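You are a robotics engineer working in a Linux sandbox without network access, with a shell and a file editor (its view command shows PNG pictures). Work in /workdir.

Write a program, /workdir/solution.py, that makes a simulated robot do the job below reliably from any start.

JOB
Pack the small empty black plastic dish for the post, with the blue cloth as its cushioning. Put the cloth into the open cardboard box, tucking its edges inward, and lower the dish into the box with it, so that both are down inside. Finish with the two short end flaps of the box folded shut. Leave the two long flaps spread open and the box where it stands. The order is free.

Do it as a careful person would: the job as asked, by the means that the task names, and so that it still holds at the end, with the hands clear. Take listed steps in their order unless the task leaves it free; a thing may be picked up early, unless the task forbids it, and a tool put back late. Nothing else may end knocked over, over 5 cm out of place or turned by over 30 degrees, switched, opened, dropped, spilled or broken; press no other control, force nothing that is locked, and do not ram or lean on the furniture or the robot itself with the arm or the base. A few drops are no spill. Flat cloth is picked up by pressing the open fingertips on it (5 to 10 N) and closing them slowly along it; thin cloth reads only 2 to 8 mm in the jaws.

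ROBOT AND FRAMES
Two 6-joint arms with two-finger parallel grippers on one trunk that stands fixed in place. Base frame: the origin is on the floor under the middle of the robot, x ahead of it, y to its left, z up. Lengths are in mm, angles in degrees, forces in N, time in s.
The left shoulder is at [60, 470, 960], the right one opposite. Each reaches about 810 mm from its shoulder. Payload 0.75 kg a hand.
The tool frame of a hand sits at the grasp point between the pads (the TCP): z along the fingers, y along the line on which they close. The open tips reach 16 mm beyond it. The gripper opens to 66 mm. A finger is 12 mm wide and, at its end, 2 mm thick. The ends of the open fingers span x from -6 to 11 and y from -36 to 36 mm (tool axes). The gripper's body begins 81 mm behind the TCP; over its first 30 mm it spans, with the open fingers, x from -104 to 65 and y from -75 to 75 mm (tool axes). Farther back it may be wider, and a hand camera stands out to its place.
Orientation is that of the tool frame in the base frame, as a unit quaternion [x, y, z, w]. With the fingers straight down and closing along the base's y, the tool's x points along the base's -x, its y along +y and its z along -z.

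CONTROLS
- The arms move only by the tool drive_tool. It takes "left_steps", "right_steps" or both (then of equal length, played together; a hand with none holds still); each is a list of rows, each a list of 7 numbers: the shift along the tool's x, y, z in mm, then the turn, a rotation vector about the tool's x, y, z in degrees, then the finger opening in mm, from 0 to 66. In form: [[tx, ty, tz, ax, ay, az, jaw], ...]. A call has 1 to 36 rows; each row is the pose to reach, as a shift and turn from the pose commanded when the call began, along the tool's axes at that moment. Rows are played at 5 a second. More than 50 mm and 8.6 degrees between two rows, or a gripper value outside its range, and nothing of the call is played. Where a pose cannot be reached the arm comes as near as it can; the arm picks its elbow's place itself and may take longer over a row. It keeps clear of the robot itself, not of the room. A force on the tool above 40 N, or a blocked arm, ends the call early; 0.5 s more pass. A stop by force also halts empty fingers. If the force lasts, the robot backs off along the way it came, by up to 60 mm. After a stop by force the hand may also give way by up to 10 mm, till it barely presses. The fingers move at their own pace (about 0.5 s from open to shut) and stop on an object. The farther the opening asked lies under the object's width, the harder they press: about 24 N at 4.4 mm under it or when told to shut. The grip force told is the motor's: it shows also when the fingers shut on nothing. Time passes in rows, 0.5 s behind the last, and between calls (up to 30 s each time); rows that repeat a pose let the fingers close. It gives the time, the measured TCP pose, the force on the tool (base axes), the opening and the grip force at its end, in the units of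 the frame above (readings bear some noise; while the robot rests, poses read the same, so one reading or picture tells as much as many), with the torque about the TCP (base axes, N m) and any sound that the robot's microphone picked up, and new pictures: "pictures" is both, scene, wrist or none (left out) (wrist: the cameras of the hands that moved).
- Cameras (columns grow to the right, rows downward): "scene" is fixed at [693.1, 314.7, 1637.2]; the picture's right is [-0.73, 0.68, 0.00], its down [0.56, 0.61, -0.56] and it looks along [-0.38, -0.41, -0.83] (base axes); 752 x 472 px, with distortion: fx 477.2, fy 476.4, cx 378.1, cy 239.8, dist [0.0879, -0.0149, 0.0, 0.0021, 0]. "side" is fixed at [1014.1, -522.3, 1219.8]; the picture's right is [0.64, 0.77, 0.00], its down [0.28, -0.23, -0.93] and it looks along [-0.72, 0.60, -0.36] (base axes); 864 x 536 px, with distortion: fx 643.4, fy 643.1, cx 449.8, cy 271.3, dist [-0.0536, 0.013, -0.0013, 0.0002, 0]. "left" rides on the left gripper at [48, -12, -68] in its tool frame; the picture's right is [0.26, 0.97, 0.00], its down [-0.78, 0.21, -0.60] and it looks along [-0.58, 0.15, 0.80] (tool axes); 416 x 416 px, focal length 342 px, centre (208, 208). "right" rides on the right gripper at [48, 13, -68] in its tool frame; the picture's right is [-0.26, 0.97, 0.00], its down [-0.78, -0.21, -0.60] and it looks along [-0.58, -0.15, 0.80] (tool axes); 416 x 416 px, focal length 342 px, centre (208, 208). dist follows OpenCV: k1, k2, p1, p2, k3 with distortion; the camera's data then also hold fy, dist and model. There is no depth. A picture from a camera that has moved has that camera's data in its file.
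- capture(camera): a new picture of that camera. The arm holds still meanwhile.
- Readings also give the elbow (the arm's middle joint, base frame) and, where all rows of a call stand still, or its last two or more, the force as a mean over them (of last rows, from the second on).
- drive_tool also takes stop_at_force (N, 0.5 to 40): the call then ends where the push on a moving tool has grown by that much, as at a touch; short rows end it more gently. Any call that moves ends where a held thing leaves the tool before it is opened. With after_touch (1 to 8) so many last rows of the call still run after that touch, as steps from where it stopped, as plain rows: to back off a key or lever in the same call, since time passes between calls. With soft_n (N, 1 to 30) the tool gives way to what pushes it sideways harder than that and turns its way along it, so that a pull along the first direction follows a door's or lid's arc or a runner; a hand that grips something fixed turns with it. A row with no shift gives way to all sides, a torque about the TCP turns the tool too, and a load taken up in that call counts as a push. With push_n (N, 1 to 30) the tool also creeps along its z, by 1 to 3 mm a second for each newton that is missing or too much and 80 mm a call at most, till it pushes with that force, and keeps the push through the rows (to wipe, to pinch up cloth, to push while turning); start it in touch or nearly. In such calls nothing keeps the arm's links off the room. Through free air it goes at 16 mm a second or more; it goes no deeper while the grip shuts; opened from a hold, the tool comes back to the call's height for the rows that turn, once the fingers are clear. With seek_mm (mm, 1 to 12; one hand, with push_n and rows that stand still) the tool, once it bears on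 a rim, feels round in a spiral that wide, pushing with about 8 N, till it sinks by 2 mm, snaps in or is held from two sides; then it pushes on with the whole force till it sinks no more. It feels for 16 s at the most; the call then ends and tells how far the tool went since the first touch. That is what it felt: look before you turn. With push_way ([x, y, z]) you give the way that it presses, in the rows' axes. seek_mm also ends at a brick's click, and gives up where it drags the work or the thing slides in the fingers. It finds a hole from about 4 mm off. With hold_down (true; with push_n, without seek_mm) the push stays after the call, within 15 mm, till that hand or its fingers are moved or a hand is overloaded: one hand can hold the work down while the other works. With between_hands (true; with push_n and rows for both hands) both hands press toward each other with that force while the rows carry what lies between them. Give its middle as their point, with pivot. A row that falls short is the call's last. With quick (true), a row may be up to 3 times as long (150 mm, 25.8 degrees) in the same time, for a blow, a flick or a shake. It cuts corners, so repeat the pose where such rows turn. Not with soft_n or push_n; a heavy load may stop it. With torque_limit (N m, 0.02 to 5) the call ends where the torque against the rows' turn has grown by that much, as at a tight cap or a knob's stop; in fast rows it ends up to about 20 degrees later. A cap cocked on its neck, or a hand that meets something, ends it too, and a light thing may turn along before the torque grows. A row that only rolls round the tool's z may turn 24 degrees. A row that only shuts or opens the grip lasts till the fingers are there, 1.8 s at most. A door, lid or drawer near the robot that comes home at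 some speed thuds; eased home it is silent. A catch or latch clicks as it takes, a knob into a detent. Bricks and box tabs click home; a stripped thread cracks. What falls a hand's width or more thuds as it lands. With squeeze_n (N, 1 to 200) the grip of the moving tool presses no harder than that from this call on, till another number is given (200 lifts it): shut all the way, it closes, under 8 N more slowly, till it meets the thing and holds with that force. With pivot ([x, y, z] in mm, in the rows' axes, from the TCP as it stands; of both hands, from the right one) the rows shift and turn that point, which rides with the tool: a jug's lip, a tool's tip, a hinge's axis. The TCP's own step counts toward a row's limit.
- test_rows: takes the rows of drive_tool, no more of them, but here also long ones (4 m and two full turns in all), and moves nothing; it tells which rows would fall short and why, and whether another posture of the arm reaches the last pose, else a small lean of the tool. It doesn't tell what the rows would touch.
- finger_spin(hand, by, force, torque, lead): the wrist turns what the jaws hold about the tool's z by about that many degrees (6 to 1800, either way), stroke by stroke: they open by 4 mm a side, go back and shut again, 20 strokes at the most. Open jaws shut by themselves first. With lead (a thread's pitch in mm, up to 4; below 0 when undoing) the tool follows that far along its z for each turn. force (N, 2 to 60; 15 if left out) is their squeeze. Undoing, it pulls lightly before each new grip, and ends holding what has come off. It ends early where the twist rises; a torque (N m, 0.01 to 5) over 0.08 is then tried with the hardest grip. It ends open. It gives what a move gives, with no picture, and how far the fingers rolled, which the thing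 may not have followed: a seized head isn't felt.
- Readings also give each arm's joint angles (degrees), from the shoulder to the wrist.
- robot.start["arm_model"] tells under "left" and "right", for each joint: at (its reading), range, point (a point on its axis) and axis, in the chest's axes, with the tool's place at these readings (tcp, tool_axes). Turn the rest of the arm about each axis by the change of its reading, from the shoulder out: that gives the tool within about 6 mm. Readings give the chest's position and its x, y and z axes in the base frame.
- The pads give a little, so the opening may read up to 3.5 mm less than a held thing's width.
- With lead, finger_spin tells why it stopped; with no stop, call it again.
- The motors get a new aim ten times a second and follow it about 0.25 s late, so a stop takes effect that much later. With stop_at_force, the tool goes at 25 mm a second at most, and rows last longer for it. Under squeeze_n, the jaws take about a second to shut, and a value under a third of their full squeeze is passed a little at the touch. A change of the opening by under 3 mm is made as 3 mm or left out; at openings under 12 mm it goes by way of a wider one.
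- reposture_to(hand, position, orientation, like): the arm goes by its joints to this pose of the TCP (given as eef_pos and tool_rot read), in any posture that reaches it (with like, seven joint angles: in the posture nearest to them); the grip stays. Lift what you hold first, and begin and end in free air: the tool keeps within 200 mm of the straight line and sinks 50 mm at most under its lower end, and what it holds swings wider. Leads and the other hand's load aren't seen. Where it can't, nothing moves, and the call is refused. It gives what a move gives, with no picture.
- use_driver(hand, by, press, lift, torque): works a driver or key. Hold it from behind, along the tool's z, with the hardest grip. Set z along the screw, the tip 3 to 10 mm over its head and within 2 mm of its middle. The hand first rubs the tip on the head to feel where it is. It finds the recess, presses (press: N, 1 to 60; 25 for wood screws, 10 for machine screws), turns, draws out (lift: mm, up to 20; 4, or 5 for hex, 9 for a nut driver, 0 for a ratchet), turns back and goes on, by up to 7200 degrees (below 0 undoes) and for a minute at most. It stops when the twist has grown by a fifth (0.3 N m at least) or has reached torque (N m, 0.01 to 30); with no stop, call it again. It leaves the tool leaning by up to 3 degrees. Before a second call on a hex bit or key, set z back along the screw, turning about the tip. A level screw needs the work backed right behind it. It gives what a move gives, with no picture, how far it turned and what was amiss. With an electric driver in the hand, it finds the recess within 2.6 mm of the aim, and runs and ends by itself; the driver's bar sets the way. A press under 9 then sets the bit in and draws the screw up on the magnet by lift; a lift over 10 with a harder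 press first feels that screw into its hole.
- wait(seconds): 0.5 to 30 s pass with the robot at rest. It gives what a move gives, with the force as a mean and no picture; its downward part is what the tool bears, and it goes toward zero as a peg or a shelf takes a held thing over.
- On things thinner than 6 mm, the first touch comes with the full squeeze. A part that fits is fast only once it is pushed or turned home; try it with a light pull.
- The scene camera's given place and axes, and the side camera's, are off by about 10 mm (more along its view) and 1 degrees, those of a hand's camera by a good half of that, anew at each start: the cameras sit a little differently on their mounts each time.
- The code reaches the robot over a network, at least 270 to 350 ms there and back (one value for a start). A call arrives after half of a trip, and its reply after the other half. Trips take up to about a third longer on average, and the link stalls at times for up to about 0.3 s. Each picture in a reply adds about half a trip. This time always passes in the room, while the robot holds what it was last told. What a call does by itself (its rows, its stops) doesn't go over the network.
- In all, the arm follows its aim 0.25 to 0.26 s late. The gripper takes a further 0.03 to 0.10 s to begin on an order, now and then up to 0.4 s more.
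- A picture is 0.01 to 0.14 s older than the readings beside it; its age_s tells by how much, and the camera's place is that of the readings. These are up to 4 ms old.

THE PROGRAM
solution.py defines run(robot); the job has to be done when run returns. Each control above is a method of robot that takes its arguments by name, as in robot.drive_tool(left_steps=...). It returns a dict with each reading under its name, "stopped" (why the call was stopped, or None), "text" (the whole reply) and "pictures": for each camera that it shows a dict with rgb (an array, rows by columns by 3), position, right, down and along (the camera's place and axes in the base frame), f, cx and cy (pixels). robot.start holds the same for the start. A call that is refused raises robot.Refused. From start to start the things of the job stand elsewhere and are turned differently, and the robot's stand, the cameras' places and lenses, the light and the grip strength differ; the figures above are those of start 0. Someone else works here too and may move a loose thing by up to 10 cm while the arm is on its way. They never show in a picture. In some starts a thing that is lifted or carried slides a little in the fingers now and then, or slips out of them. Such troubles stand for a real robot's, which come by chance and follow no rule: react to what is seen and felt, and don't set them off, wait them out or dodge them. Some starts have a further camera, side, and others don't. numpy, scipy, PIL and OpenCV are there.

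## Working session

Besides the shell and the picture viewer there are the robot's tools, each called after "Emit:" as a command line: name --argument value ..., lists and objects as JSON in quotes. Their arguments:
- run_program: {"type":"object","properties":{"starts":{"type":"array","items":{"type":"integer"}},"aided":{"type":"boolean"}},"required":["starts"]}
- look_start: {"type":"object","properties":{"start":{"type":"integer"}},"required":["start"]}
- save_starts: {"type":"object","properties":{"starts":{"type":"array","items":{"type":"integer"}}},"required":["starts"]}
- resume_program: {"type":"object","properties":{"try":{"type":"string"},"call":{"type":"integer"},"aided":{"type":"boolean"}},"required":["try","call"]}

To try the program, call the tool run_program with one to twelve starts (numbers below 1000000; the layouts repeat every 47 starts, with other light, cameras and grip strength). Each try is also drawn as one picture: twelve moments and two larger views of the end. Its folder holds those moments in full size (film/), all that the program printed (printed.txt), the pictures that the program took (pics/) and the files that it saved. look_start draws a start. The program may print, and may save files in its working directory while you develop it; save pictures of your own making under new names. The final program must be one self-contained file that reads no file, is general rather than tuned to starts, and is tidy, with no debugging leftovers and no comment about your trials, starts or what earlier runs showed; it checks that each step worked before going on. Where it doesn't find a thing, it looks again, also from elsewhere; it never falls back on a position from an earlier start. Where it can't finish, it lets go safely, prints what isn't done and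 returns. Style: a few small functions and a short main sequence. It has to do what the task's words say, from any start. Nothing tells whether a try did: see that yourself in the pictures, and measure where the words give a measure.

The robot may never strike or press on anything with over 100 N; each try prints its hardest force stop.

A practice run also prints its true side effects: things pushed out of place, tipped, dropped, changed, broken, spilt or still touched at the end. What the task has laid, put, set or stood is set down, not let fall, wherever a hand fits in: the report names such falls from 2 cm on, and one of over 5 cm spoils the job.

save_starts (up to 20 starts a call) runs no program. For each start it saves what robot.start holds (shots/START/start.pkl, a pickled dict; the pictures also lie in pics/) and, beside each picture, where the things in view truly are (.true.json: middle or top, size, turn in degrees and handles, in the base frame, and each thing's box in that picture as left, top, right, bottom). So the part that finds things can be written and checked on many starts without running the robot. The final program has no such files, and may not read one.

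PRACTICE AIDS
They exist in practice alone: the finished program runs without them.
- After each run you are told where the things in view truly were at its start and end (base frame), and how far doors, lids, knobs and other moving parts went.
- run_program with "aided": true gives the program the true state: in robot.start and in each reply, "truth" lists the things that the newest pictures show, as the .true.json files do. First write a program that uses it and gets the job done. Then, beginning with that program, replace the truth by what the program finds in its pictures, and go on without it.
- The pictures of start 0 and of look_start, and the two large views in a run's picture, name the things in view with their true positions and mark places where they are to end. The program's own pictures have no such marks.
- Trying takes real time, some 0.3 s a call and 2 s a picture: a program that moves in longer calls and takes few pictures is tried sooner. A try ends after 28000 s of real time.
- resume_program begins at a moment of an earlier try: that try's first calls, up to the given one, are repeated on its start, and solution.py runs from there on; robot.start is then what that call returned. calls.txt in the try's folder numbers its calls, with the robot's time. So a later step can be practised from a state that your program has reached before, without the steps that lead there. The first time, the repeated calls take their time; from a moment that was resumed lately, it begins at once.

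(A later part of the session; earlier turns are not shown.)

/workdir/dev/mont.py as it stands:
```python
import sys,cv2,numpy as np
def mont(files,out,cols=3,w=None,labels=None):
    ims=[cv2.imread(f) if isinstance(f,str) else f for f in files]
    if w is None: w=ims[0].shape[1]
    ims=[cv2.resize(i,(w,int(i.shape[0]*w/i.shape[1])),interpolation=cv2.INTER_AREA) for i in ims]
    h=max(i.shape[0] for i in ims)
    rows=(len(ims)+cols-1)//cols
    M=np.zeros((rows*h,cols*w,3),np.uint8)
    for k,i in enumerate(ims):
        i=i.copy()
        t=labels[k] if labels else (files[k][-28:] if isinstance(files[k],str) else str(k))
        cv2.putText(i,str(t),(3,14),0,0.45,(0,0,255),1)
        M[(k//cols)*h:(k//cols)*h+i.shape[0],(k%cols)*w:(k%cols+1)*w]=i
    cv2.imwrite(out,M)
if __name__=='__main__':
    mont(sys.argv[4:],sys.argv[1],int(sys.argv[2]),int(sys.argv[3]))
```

View /workdir/dev/m1.png

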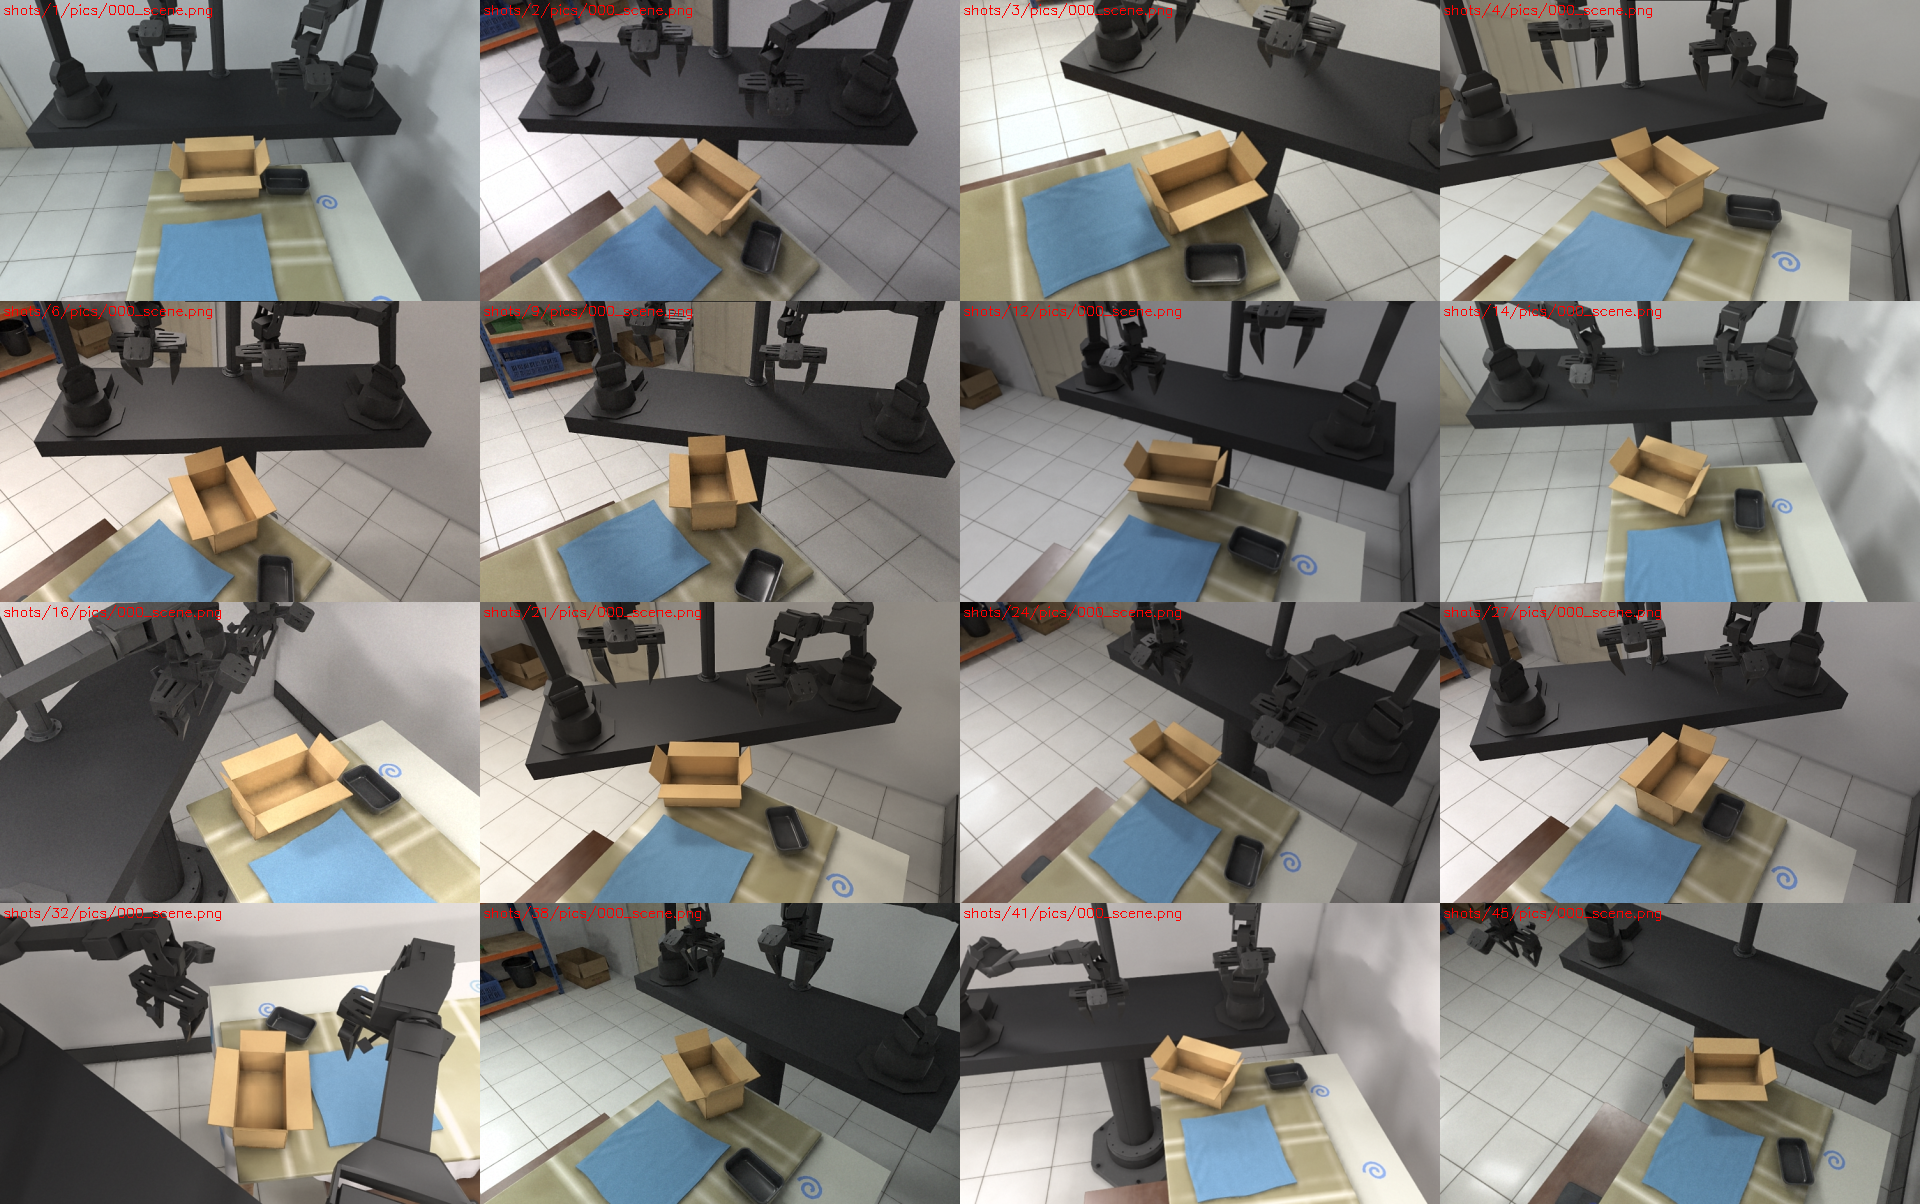

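View /workdir/dev/m2.png

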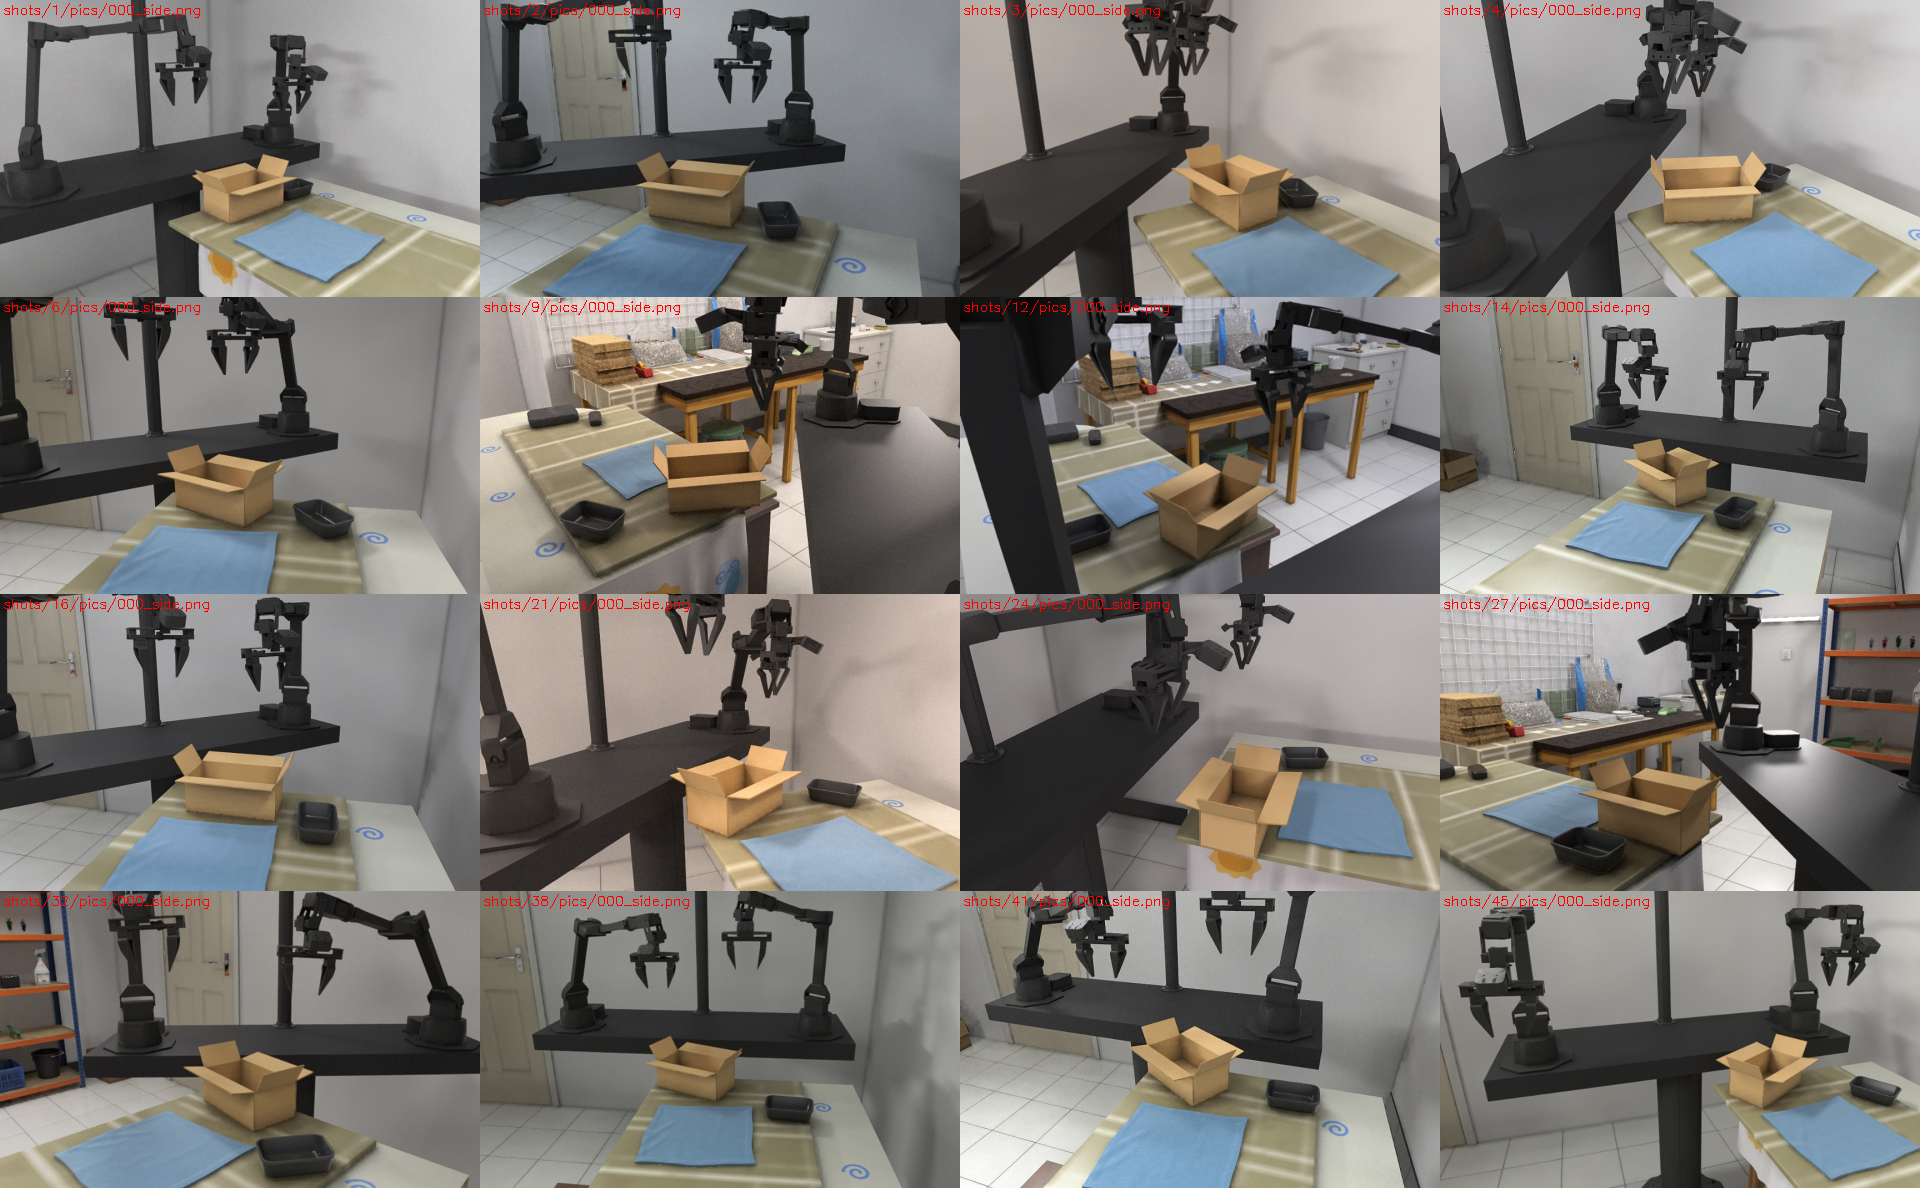

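```bash
cd /workdir; cat > dev/lib0.py <<'E'
import numpy as np, cv2, time, pickle
from scipy.spatial.transform import Rotation as Rot
np.set_printoptions(precision=1, suppress=True, linewidth=200)

def down(yaw):
    return Rot.from_euler('z', yaw, degrees=True).as_matrix() @ np.diag([-1.0, 1.0, -1.0])

class Rig:
    def __init__(s, robot):
        s.r = robot; s.last = robot.start; s.jaw = {h: (66.0 if robot.start[h+'_opening']>60 else (0.0 if robot.start[h+'_grasp_force']>3 else robot.start[h+'_opening'])) for h in ('left','right')}; s.truth = {}; s.n=0
        s.take(robot.start)
    def take(s, rep):
        if 'left_eef_pos' in rep: s.last = rep
        for t in rep.get('truth') or []:
            s.truth[t['name']] = t
        return rep
    def pos(s, h): return np.array(s.last[h + '_eef_pos'], float)
    def rot(s, h): return Rot.from_quat(s.last[h + '_tool_rot']).as_matrix()
    def force(s, h): return np.array(s.last[h + '_force'], float)
    def rows(s, h, way, step=40, turn=8):
        p0, R0 = s.pos(h), s.rot(h); p, R, j = p0, R0, s.jaw[h]; out = []
        for q, Q, k in way:
            q = p if q is None else np.array(q, float); Q = R if Q is None else Q; k = j if k is None else k
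            w = Rot.from_matrix(R.T @ Q).as_rotvec()
            n = int(max(1, np.ceil(np.linalg.norm(q - p) / step), np.ceil(np.degrees(np.linalg.norm(w)) / turn)))
            for i in range(1, n + 1):
                a = i / n
                Ri = R @ Rot.from_rotvec(w * a).as_matrix()
                out.append([*(R0.T @ (p + a * (q - p) - p0)), *Rot.from_matrix(R0.T @ Ri).as_rotvec(degrees=True), j + a * (k - j)])
            p, R, j = q, Q, k
        s.jaw[h] = j
        return [[float(v) for v in r] for r in out]
    def drive(s, h, rows, tag='', **kw):
        t=time.time()
        rep = s.take(s.r.drive_tool(**{h + '_steps': rows}, **kw))
        R=s.rot(h)
        print(f"{tag} {h} t={rep['t']} pos={s.pos(h)} z={R[:,2]*57.3} F={s.force(h)} open={rep[h+'_opening']} grip={rep[h+'_grasp_force']} stop={rep['stopped']} real={time.time()-t:.1f}")
        return rep
    def path(s, h, way, step=40, turn=8, tag='', **kw):
        return s.drive(h, s.rows(h, way, step, turn), tag=tag+f' ->{np.array(way[-1][0]) if way[-1][0] is not None else None}', **kw)
    def go(s, h, p=None, R=None, jaw=None, **kw):
        return s.path(h, [(p, R, jaw)], **kw)
    def cap(s, cam):
        rep = s.take(s.r.capture(camera=cam)); return rep['pictures'][cam]
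E
cat > dev/e1.py <<'E'
def run(robot):
    g = Rig(robot)
    print(robot.start.keys())
    cloth = np.array(g.truth['wiping cloth']['centre']); box = g.truth['open cardboard box']; bc=np.array(box['centre'])
    h='right'
    g.go('left',[250,330,1080],down(0))
    R=down(30)
    g.go(h,[cloth[0],cloth[1],980],R)
    g.go(h,[cloth[0],cloth[1],820],R,pictures='both')
    rep=g.go(h,[cloth[0],cloth[1],765],R,step=5,stop_at_force=6)
    print(rep['text'])
    rep=g.drive(h,[[0,0,0,0,0,0,66]]*8,push_n=7,pictures='both')
    print(rep['text'])
    rep=g.drive(h,[[0,0,0,0,0,0,float(j)] for j in np.linspace(62,0,16)]+[[0,0,0,0,0,0,0]]*2,push_n=7,pictures='both')
    print(rep['text'])
    g.jaw[h]=0
    g.go(h,[cloth[0],cloth[1],880],R,step=20,pictures='both')
    rep=g.go(h,[cloth[0],cloth[1],1100],R,step=30,pictures='both')
    print(rep['text']); print(g.truth['wiping cloth'])
    rep=robot.capture(camera='side'); print(rep.keys(), rep['text'])
E
cat dev/lib0.py dev/e1.py > solution.py
```

```text
(no output)
```

Emit:
run_program --starts '[2]' --aided true

```text
start 2: the program crashed; ended at 7 s after 4 calls; force stops 0; side effects: none; picture: runs/004_start2/film.png
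truly, at the start (base frame, mm): wiping cloth middle [608.0, -144.0, 764.0], its own corners [[593.0, 47.0, 764.0], [424.0, -150.0, 765.0], [620.0, -324.0, 764.0], [790.0, -128.0, 765.0]], 100% lying open; box top [401.0, -8.0, 767.0], turned -127.0 degrees; small plastic tub middle [540.0, 141.0, 780.0], turned 73.0 degrees; left box flap middle [471.0, 85.0, 870.0], turned to -30.0 degrees (shut 90.0, open -12.0); right box flap middle [331.0, -100.0, 870.0], turned to -30.0 degrees (shut 90.0, open -12.0); front box flap middle [336.0, 42.0, 854.0], turned to -80.0 degrees (shut 90.0, open -12.0); open cardboard box middle [401.0, -8.0, 804.0], turned -127.0 degrees; rear box flap middle [466.0, -57.0, 854.0], turned to -80.0 degrees (shut 90.0, open -12.0)
truly, at the end (base frame, mm): wiping cloth middle [608.0, -144.0, 764.0], its own corners [[593.0, 47.0, 764.0], [424.0, -150.0, 765.0], [620.0, -324.0, 764.0], [790.0, -128.0, 765.0]], 100% lying open; box top [401.0, -8.0, 767.0], turned -127.0 degrees; small plastic tub middle [540.0, 141.0, 780.0], turned 73.0 degrees; left box flap middle [471.0, 85.0, 870.0], turned to -30.0 degrees (shut 90.0, open -12.0); right box flap middle [331.0, -100.0, 870.0], turned to -30.0 degrees (shut 90.0, open -12.0); rear box flap middle [466.0, -57.0, 854.0], turned to -80.0 degrees (shut 90.0, open -12.0); open cardboard box middle [401.0, -8.0, 804.0], turned -127.0 degrees; front box flap middle [336.0, 42.0, 854.0], turned to -80.0 degrees (shut 90.0, open -12.0)
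truly, parts that move: left box flap turns from 90 (shut) to -12 (open) degrees: -30 at the start, -30 to -30 on the way, -30 at the end; right box flap turns from 90 (shut) to -12 (open) degrees: -30 at the start, -30 to -30 on the way, -30 at the end; front box flap turns from 90 (shut) to -12 (open) degrees: -80 at the start, -80 to -80 on the way, -80 at the end; rear box flap turns from 90 (shut) to -12 (open) degrees: -80 at the start, -80 to -80 on the way, -80 at the end
dict_keys(['stopped', 'text', 't', 'left_eef_pos', 'left_tool_rot', 'left_force', 'left_torque', 'left_opening', 'left_grasp_force', 'left_joint angles', 'left_elbow', 'right_eef_pos', 'right_tool_rot', 'right_force', 'right_torque', 'right_opening', 'right_grasp_force', 'right_joint angles', 'right_elbow', 'chest position', 'chest axes', 'truth', 'pictures', 'arm_model'])
 ->[ 250  330 1080] left t=1.9 pos=[ 252.4  327.  1078.4] z=[ -0.1  -0.3 -57.3] F=[ 8.1 -7.4  4.9] open=66.0 grip=0.1 stop=None real=2.0
 ->[ 608. -144.  980.] right t=4.2 pos=[ 492.8 -135.6 1025.9] z=[  0.6   0.7 -57.3] F=[-7.6 -6.3 -0.9] open=66.0 grip=0.1 stop=None real=2.3
 ->[ 608. -144.  820.] right t=5.7 pos=[ 526.9 -139.4  952.9] z=[ -0.6  -0.1 -57.3] F=[-7.6 -3.9  2.3] open=66.0 grip=0.0 stop=None real=2.1
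Traceback (most recent call last):
  File "solution.py", line 54, in run
    rep=g.go(h,[cloth[0],cloth[1],765],R,step=5,stop_at_force=6)
  File "solution.py", line 42, in go
    return s.path(h, [(p, R, jaw)], **kw)
           ~~~~~~^^^^^^^^^^^^^^^^^^^^^^^^
  File "solution.py", line 40, in path
    return s.drive(h, s.rows(h, way, step, turn), tag=tag+f' ->{np.array(way[-1][0]) if way[-1][0] is not None else None}', **kw)
           ~~~~~~~^^^^^^^^^^^^^^^^^^^^^^^^^^^^^^^^^^^^^^^^^^^^^^^^^^^^^^^^^^^^^^^^^^^^^^^^^^^^^^^^^^^^^^^^^^^^^^^^^^^^^^^^^^^^^^^
  File "solution.py", line 35, in drive
    rep = s.take(s.r.drive_tool(**{h + '_steps': rows}, **kw))
                 ~~~~~~~~~~~~~~^^^^^^^^^^^^^^^^^^^^^^^^^^^^^^
Refused: the rows must be a list of 1 to 36 entries
```

```bash
cd /workdir; cat >> dev/lib0.py <<'E'

SH={'left':np.array([60.,470,960]),'right':np.array([60.,-470,960])}
def leaned(h,p,lean,roll=0):
    d=np.array(p[:2])-SH[h][:2]; yaw=np.degrees(np.arctan2(d[1],d[0]))
    return Rot.from_euler('z',yaw,degrees=True).as_matrix()@Rot.from_euler('y',-lean,degrees=True).as_matrix()@down(0)@Rot.from_euler('z',roll,degrees=True).as_matrix()
def minlean(h,p,D=580):
    d=np.linalg.norm(np.array(p[:2])-SH[h][:2])
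    for a in range(0,90):
        t=np.radians(a)
        if np.hypot(d-200*np.sin(t),p[2]+200*np.cos(t)-960)<D: return a
    return 90
def auto(h,p,roll=0,lo=0): return leaned(h,p,max(lo,minlean(h,p)),roll)
E
cat > dev/e1.py <<'E'
def run(robot):
    g = Rig(robot)
    cloth = np.array(g.truth['wiping cloth']['centre']); box = g.truth['open cardboard box']; bc=np.array(box['centre'])
    h='right'
    g.go('left',[250,330,1080],down(0))
    p=[cloth[0],cloth[1],950]; g.go(h,p,auto(h,p))
    p=[cloth[0],cloth[1],800]; R=auto(h,p)
    g.go(h,p,R,pictures='both')
    rep=g.go(h,[cloth[0],cloth[1],765],R,step=5,stop_at_force=6)
    print(rep['text'])
    rep=g.drive(h,[[0,0,0,0,0,0,66]]*8,push_n=7,pictures='both')
    print(rep['text'])
    rep=g.drive(h,[[0,0,0,0,0,0,float(j)] for j in np.linspace(62,0,16)]+[[0,0,0,0,0,0,0]]*2,push_n=7,pictures='both')
    print(rep['text'])
    g.jaw[h]=0
    p=[cloth[0],cloth[1],880];g.go(h,p,auto(h,p),step=20,pictures='both')
    p=[cloth[0],cloth[1],1100];rep=g.go(h,p,auto(h,p),step=30,pictures='both')
    print(rep['text']); print(g.truth['wiping cloth'])
    p=[bc[0],bc[1],1100];rep=g.go(h,p,auto(h,p),step=30,pictures='both')
    for z in (1000,940,880,820):
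        p=[bc[0],bc[1],z];rep=g.go(h,p,auto(h,p),step=15,pictures='both');print(g.truth['wiping cloth'])
    g.go(h,jaw=30)
    p=[bc[0],bc[1],1000];rep=g.go(h,p,auto(h,p),step=25,pictures='both');print(g.truth['wiping cloth'])
    rep=robot.capture(camera='side'); print(rep.keys(), rep['text'])
E
cat dev/lib0.py dev/e1.py > solution.py
```

```text
(no output)
```

Emit:
run_program --starts '[4]' --aided true

```text
start 4: the program ran to its end; ended at 42 s after 16 calls; force stops 0; side effects: none; picture: runs/005_start4/film.png
truly, at the start (base frame, mm): wiping cloth middle [573.0, -250.0, 764.0], its own corners [[558.0, -59.0, 764.0], [388.0, -256.0, 765.0], [585.0, -430.0, 764.0], [755.0, -234.0, 765.0]], 100% lying open; box top [386.0, -85.0, 767.0], turned -161.0 degrees; small plastic tub middle [542.0, 96.0, 780.0], turned -29.0 degrees; left box flap middle [495.0, -47.0, 870.0], turned to -30.0 degrees (shut 90.0, open -12.0); right box flap middle [277.0, -123.0, 870.0], turned to -30.0 degrees (shut 90.0, open -12.0); front box flap middle [359.0, -8.0, 854.0], turned to -80.0 degrees (shut 90.0, open -12.0); rear box flap middle [413.0, -162.0, 854.0], turned to -80.0 degrees (shut 90.0, open -12.0); open cardboard box middle [386.0, -85.0, 804.0], turned -161.0 degrees
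truly, at the end (base frame, mm): wiping cloth middle [369.0, -87.0, 794.0], its own corners [[389.0, -78.0, 769.0], [346.0, -154.0, 770.0], [400.0, -113.0, 771.0], [438.0, -20.0, 770.0]], 23% lying open; box top [386.0, -85.0, 767.0], turned -161.0 degrees; small plastic tub middle [542.0, 96.0, 780.0], turned -29.0 degrees; left box flap middle [495.0, -47.0, 870.0], turned to -30.1 degrees (shut 90.0, open -12.0); right box flap middle [277.0, -123.0, 870.0], turned to -30.1 degrees (shut 90.0, open -12.0); rear box flap middle [413.0, -162.0, 854.0], turned to -80.0 degrees (shut 90.0, open -12.0); front box flap middle [359.0, -8.0, 854.0], turned to -80.0 degrees (shut 90.0, open -12.0); open cardboard box middle [386.0, -85.0, 804.0], turned -161.0 degrees
truly, parts that move: left box flap turns from 90 (shut) to -12 (open) degrees: -30 at the start, -30.1 to -30 on the way, -30.1 at the end; right box flap turns from 90 (shut) to -12 (open) degrees: -30 at the start, -30.1 to -30 on the way, -30.1 at the end; front box flap turns from 90 (shut) to -12 (open) degrees: -80 at the start, -80 to -80 on the way, -80 at the end; rear box flap turns from 90 (shut) to -12 (open) degrees: -80 at the start, -80 to -80 on the way, -80 at the end
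 9.    8.2 -56. ] F=[-16.8 -21.1 -16.5] open=4.3 grip=25.5 stop=None real=19.4
 ->[ 386.  -85. 1000.] right t=26.3 pos=[ 385.2  -81.3 1004.5] z=[  0.4   0.2 -57.3] F=[4.6 5.4 7.7] open=4.3 grip=24.9 stop=None real=18.3
{'name': 'wiping cloth', 'centre': [384.0, -87.0, 914.0], 'corners': [[381.0, -162.0, 881.0], [446.0, -82.0, 875.0], [401.0, -8.0, 893.0], [308.0, -94.0, 885.0]], 'top_z': 999.0, 'own_corners': [[394.0, -65.0, 820.0], [348.0, -141.0, 830.0], [375.0, -101.0, 835.0], [429.0, -31.0, 840.0]], 'lies_open': 0.2}
 ->[386. -85. 940.] right t=28.4 pos=[386.6 -85.  941.6] z=[  0.2  -0.1 -57.3] F=[3.1 3.9 6.4] open=4.3 grip=25.2 stop=None real=12.8
{'name': 'wiping cloth', 'centre': [384.0, -94.0, 859.0], 'corners': [[374.0, -182.0, 861.0], [436.0, -19.0, 857.0], [423.0, -2.0, 855.0], [324.0, -153.0, 843.0]], 'top_z': 937.0, 'own_corners': [[389.0, -76.0, 770.0], [372.0, -144.0, 818.0], [395.0, -117.0, 787.0], [411.0, -25.0, 797.0]], 'lies_open': 0.19}
 ->[386. -85. 880.] right t=30.6 pos=[385.9 -85.  879.4] z=[ -0.3   0.1 -57.3] F=[3.3 5.4 5.6] open=4.3 grip=25.2 stop=None real=11.3
{'name': 'wiping cloth', 'centre': [377.0, -91.0, 811.0], 'corners': [[352.0, -157.0, 858.0], [470.0, -27.0, 776.0], [449.0, -9.0, 794.0], [311.0, -127.0, 857.0]], 'top_z': 875.0, 'own_corners': [[389.0, -78.0, 773.0], [372.0, -145.0, 792.0], [401.0, -112.0, 771.0], [437.0, -20.0, 770.0]], 'lies_open': 0.2}
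 ->[386. -85. 820.] right t=32.5 pos=[386.2 -85.  820.5] z=[  0.    0.3 -57.3] F=[4.6 4.6 6. ] open=4.3 grip=24.8 stop=None real=15.2
{'name': 'wiping cloth', 'centre': [373.0, -86.0, 793.0], 'corners': [[358.0, -150.0, 832.0], [470.0, -27.0, 775.0], [452.0, -7.0, 785.0], [305.0, -118.0, 783.0]], 'top_z': 849.0, 'own_corners': [[389.0, -78.0, 769.0], [363.0, -148.0, 770.0], [400.0, -112.0, 771.0], [438.0, -20.0, 769.0]], 'lies_open': 0.23}
 ->None right t=38.7 pos=[385.  -86.2 816.4] z=[ -0.4  -0.3 -57.3] F=[-4.3 -5.   1.5] open=30.1 grip=0.0 stop=None real=38.6
 ->[ 386.  -85. 1000.] right t=41.2 pos=[384.8 -86.5 978.7] z=[ -1.7  -1.8 -57.2] F=[-3.2 -3.6 -9.5] open=30.1 grip=0.0 stop=None real=10.1
{'name': 'wiping cloth', 'centre': [369.0, -87.0, 794.0], 'corners': [[467.0, -36.0, 779.0], [459.0, -10.0, 787.0], [304.0, -85.0, 786.0], [310.0, -156.0, 770.0]], 'top_z': 848.0, 'own_corners': [[389.0, -78.0, 769.0], [346.0, -154.0, 770.0], [400.0, -113.0, 771.0], [438.0, -20.0, 770.0]], 'lies_open': 0.23}
dict_keys(['stopped', 'text', 'taken', 'truth', 'pictures']) taken
```

```bash
cd /workdir; ls runs/005_start4 runs/005_start4/*/; cat runs/005_start4/printed.txt | grep -v -E "^(left_|chest)" | cut -c1-260 | head -90; cat runs/005_start4/calls.txt | cut -c1-200
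```

```text
runs/005_start4:
calls.txt
film
film.png
pics
printed.txt
solution.py

runs/005_start4/film/:
00_0s.png
01_6s.png
02_10s.png
03_18s.png
04_20s.png
05_23s.png
06_26s.png
07_28s.png
08_31s.png
09_39s.png
10_41s.png
11_42s.png

runs/005_start4/pics/:
000_left.json
000_left.png
000_right.json
000_right.png
000_scene.json
000_scene.png
000_side.json
000_side.png
003_right.json
003_right.png
003_scene.json
003_scene.png
005_right.json
005_right.png
005_scene.json
005_scene.png
006_right.json
006_right.png
006_scene.json
006_scene.png
007_right.json
007_right.png
007_scene.json
007_scene.png
008_right.json
008_right.png
008_scene.json
008_scene.png
009_right.json
009_right.png
009_scene.json
009_scene.png
010_right.json
010_right.png
010_scene.json
010_scene.png
011_right.json
011_right.png
011_scene.json
011_scene.png
012_right.json
012_right.png
012_scene.json
012_scene.png
013_right.json
013_right.png
013_scene.json
013_scene.png
016_right.json
016_right.png
016_scene.json
016_scene.png
017_side.json
017_side.png
 ->[ 250  330 1080] left t=2.2 pos=[ 252.   327.8 1079.2] z=[ -0.1  -0.1 -57.3] F=[  9.1 -10.2   5.4] open=66.0 grip=0.0 stop=None real=2.1
 ->[ 573. -250.  950.] right t=4.5 pos=[ 571.1 -249.4  950.9] z=[  2.7   1.1 -57.2] F=[-26.8 -10.8  -7.8] open=66.0 grip=0.1 stop=None real=2.1
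 ->[ 573. -250.  800.] right t=6.3 pos=[ 576.1 -247.2  803.6] z=[  0.2   0.3 -57.3] F=[1.2 0.1 4.7] open=66.0 grip=0.2 stop=None real=2.1
 ->[ 573. -250.  765.] right t=8.0 pos=[ 574.4 -248.2  801.2] z=[ -0.6  -0.  -57.3] F=[-19.9  -8.5  -1.3] open=66.0 grip=0.0 stop=stopped in row 3 (right hand): the force on the tool changed by as much as was asked; the commanded pose now lies on the row's lin
t: 8.0
right_eef_pos: [574.4, -248.2, 801.2]
right_tool_rot: [-0.206, 0.979, 0.001, -0.005]
right_force: [-19.9, -8.5, -1.3]
right_torque: [0.14, -0.3, 0.01]
right_opening: 66.0
right_grasp_force: 0.0
right_joint angles: [23.3, 53.2, 0.0, 54.4, 0.2, 72.9, -0.7]
right_elbow: [314.0, -361.1, 1092.0]
right joints allow a turn about the tool's z of: [170.0, -170.0]
stopped in row 3 (right hand): the force on the tool changed by as much as was asked; the commanded pose now lies on the row's line, as far along as the tool got
 right t=10.4 pos=[ 578.1 -247.1  787.8] z=[  0.3   0.3 -57.3] F=[-0.3  0.3  3.9] open=66.0 grip=0.0 stop=None real=3.0
t: 10.4
right_eef_pos: [578.1, -247.1, 787.8]
right_tool_rot: [-0.204, 0.979, 0.002, 0.003]
right_force: [-0.3, 0.3, 3.9]
right_mean force: [0.37, 0.51, 3.44]
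right_torque: [-0.09, 0.27, -0.04]
right_opening: 66.0
right_grasp_force: 0.0
right_joint angles: [23.2, 54.6, 0.0, 54.5, 0.2, 70.6, -0.4]
right_elbow: [315.9, -359.7, 1085.1]
right joints allow a turn about the tool's z of: [170.0, -170.0]
 right t=15.2 pos=[ 580.6 -247.8  779.6] z=[  1.1   0.6 -57.3] F=[-2.9 -2.2 11.9] open=4.3 grip=25.5 stop=None real=17.5
t: 15.2
right_eef_pos: [580.6, -247.8, 779.6]
right_tool_rot: [-0.203, 0.979, 0.003, 0.01]
right_force: [-2.9, -2.2, 11.9]
right_mean force: [-5.73, -2.77, 9.91]
right_torque: [-0.05, 0.41, -0.02]
right_opening: 4.3
right_grasp_force: 25.5
right_joint angles: [23.1, 55.2, 0.0, 54.8, 0.1, 68.8, -0.4]
right_elbow: [318.0, -360.0, 1082.0]
right joints allow a turn about the tool's z of: [170.0, -170.0]
 ->[ 573. -250.  880.] right t=17.5 pos=[ 565.7 -252.8  844.1] z=[ -3.5  -1.3 -57.2] F=[-5.  -3.6 -9.3] open=4.3 grip=25.3 stop=None real=10.4
 ->[ 573. -250. 1100.] right t=20.5 pos=[ 570.8 -251.2 1101.1] z=[ 20.8   8.8 -52.7] F=[ -3.4  -0.8 -11. ] open=4.3 grip=25.6 stop=None real=15.2
t: 20.5
right_eef_pos: [570.8, -251.2, 1101.1]
right_tool_rot: [-0.197, 0.96, 0.04, 0.197]
right_force: [-3.4, -0.8, -11.0]
right_torque: [0.01, -0.23, 0.01]
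right_opening: 4.3
right_grasp_force: 25.6
right_joint angles: [23.3, 27.1, 0.0, 46.6, -0.2, 83.3, 0.1]
right_elbow: [233.9, -395.0, 1200.2]
right joints allow a turn about the tool's z of: [170.0, -170.0]
{'name': 'wiping cloth', 'centre': [580.0, -251.0, 1011.0], 'corners': [[651.0, -225.0, 946.0], [609.0, -181.0, 995.0], [526.0, -259.0, 941.0], [547.0, -321.0, 977.0]], 'top_z': 1097.0, 'own_corners': [[600.0, -221.0, 924.0], [527.0, -288.0, 918.0], [565.0, -2
 ->[ 386.  -85. 1100.] right t=23.4 pos=[ 382.9  -87.2 1117.4] z=[  9.    8.2 -56. ] F=[-16.8 -21.1 -16.5] open=4.3 grip=25.5 stop=None real=19.4
 ->[ 386.  -85. 1000.] right t=26.3 pos=[ 385.2  -81.3 1004.5] z=[  0.4   0.2 -57.3] F=[4.6 5.4 7.7] open=4.3 grip=24.9 stop=None real=18.3
{'name': 'wiping cloth', 'centre': [384.0, -87.0, 914.0], 'corners': [[381.0, -162.0, 881.0], [446.0, -82.0, 875.0], [401.0, -8.0, 893.0], [308.0, -94.0, 885.0]], 'top_z': 999.0, 'own_corners': [[394.0, -65.0, 820.0], [348.0, -141.0, 830.0], [375.0, -101.0, 83
 ->[386. -85. 940.] right t=28.4 pos=[386.6 -85.  941.6] z=[  0.2  -0.1 -57.3] F=[3.1 3.9 6.4] open=4.3 grip=25.2 stop=None real=12.8
{'name': 'wiping cloth', 'centre': [384.0, -94.0, 859.0], 'corners': [[374.0, -182.0, 861.0], [436.0, -19.0, 857.0], [423.0, -2.0, 855.0], [324.0, -153.0, 843.0]], 'top_z': 937.0, 'own_corners': [[389.0, -76.0, 770.0], [372.0, -144.0, 818.0], [395.0, -117.0, 7
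 ->[386. -85. 880.] right t=30.6 pos=[385.9 -85.  879.4] z=[ -0.3   0.1 -57.3] F=[3.3 5.4 5.6] open=4.3 grip=25.2 stop=None real=11.3
{'name': 'wiping cloth', 'centre': [377.0, -91.0, 811.0], 'corners': [[352.0, -157.0, 858.0], [470.0, -27.0, 776.0], [449.0, -9.0, 794.0], [311.0, -127.0, 857.0]], 'top_z': 875.0, 'own_corners': [[389.0, -78.0, 773.0], [372.0, -145.0, 792.0], [401.0, -112.0, 7
 ->[386. -85. 820.] right t=32.5 pos=[386.2 -85.  820.5] z=[  0.    0.3 -57.3] F=[4.6 4.6 6. ] open=4.3 grip=24.8 stop=None real=15.2
{'name': 'wiping cloth', 'centre': [373.0, -86.0, 793.0], 'corners': [[358.0, -150.0, 832.0], [470.0, -27.0, 775.0], [452.0, -7.0, 785.0], [305.0, -118.0, 783.0]], 'top_z': 849.0, 'own_corners': [[389.0, -78.0, 769.0], [363.0, -148.0, 770.0], [400.0, -112.0, 7
 ->None right t=38.7 pos=[385.  -86.2 816.4] z=[ -0.4  -0.3 -57.3] F=[-4.3 -5.   1.5] open=30.1 grip=0.0 stop=None real=38.6
 ->[ 386.  -85. 1000.] right t=41.2 pos=[384.8 -86.5 978.7] z=[ -1.7  -1.8 -57.2] F=[-3.2 -3.6 -9.5] open=30.1 grip=0.0 stop=None real=10.1
{'name': 'wiping cloth', 'centre': [369.0, -87.0, 794.0], 'corners': [[467.0, -36.0, 779.0], [459.0, -10.0, 787.0], [304.0, -85.0, 786.0], [310.0, -156.0, 770.0]], 'top_z': 848.0, 'own_corners': [[389.0, -78.0, 769.0], [346.0, -154.0, 770.0], [400.0, -113.0, 7
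dict_keys(['stopped', 'text', 'taken', 'truth', 'pictures']) taken
1 2.2 s drive_tool
2 4.5 s drive_tool
3 6.3 s drive_tool
4 8.0 s drive_tool
5 10.4 s drive_tool
6 15.2 s drive_tool
7 17.5 s drive_tool
8 20.5 s drive_tool
9 23.4 s drive_tool
10 26.3 s drive_tool
11 28.4 s drive_tool
12 30.6 s drive_tool
13 32.5 s drive_tool
14 38.7 s drive_tool
15 41.2 s drive_tool
16 41.9 s capture
```

View /workdir/runs/005_start4/film.png

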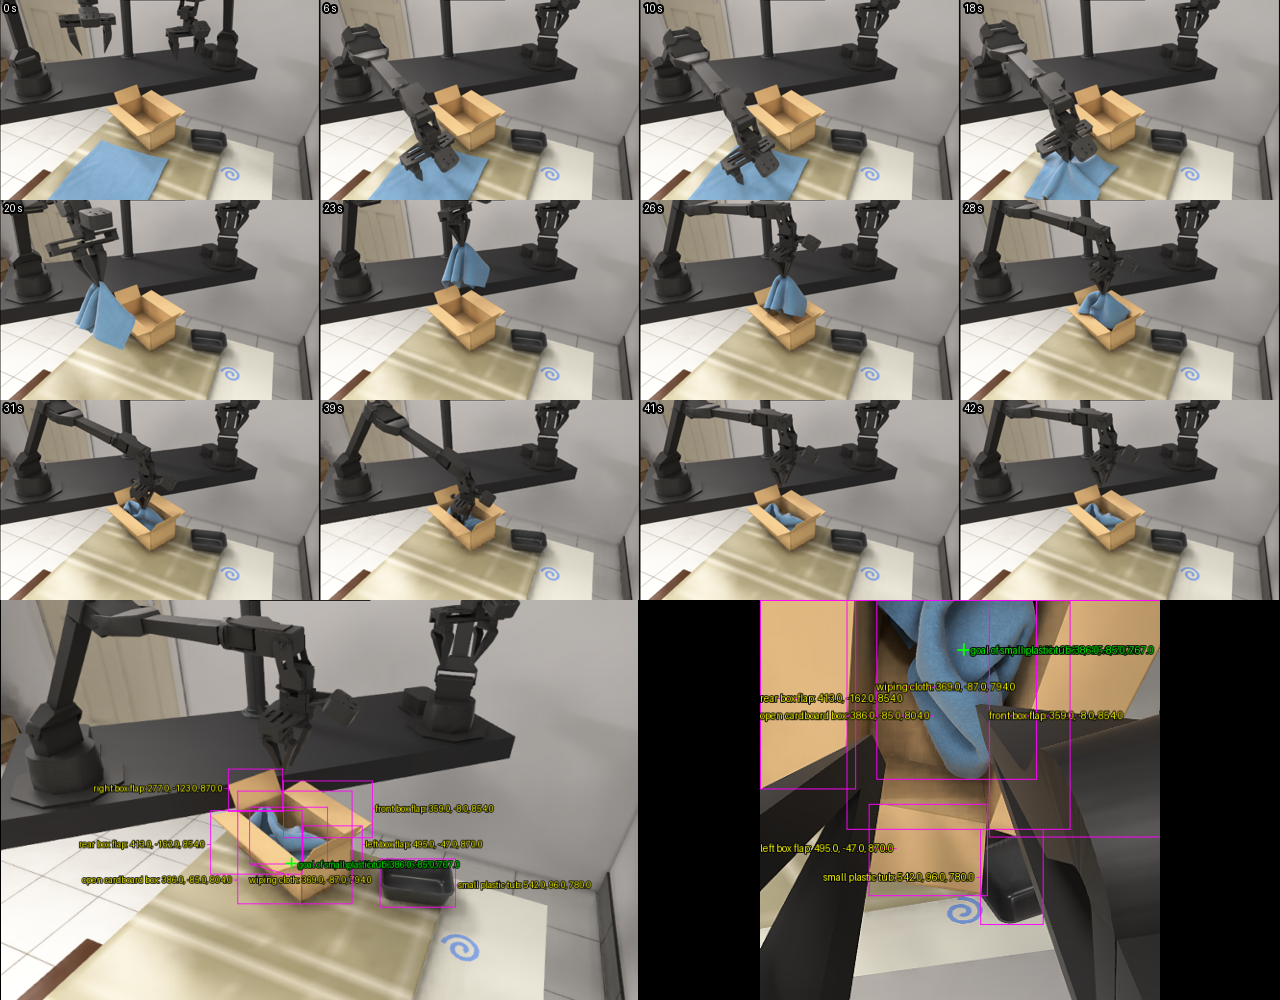

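```bash
cd /workdir; python3 dev/mont.py dev/m1.png 4 416 runs/005_start4/pics/0{03,05,06,07,08,09,10,11,12,13,16}_right.png runs/005_start4/pics/017_side.png; cat runs/005_start4/pics/010_right.json; grep -h "stopped\|joints allow" runs/005_start4/printed.txt | cut -c1-300 | sort | uniq
```

```text
{"position": [345.2, -108.8, 1070.8], "right": [-0.574, 0.8189, -0.0016], "down": [0.6534, 0.4591, 0.6019], "along": [0.4936, 0.3445, -0.7986], "f": 341.9, "cx": 208.0, "cy": 208.0, "age_s": 0.04} ->[ 573. -250.  765.] right t=8.0 pos=[ 574.4 -248.2  801.2] z=[ -0.6  -0.  -57.3] F=[-19.9  -8.5  -1.3] open=66.0 grip=0.0 stop=stopped in row 3 (right hand): the force on the tool changed by as much as was asked; the commanded pose now lies on the row's line, as far along as the tool got real=1.4
dict_keys(['stopped', 'text', 'taken', 'truth', 'pictures']) taken
right joints allow a turn about the tool's z of: [170.0, -170.0]
stopped in row 3 (right hand): the force on the tool changed by as much as was asked; the commanded pose now lies on the row's line, as far along as the tool got
```

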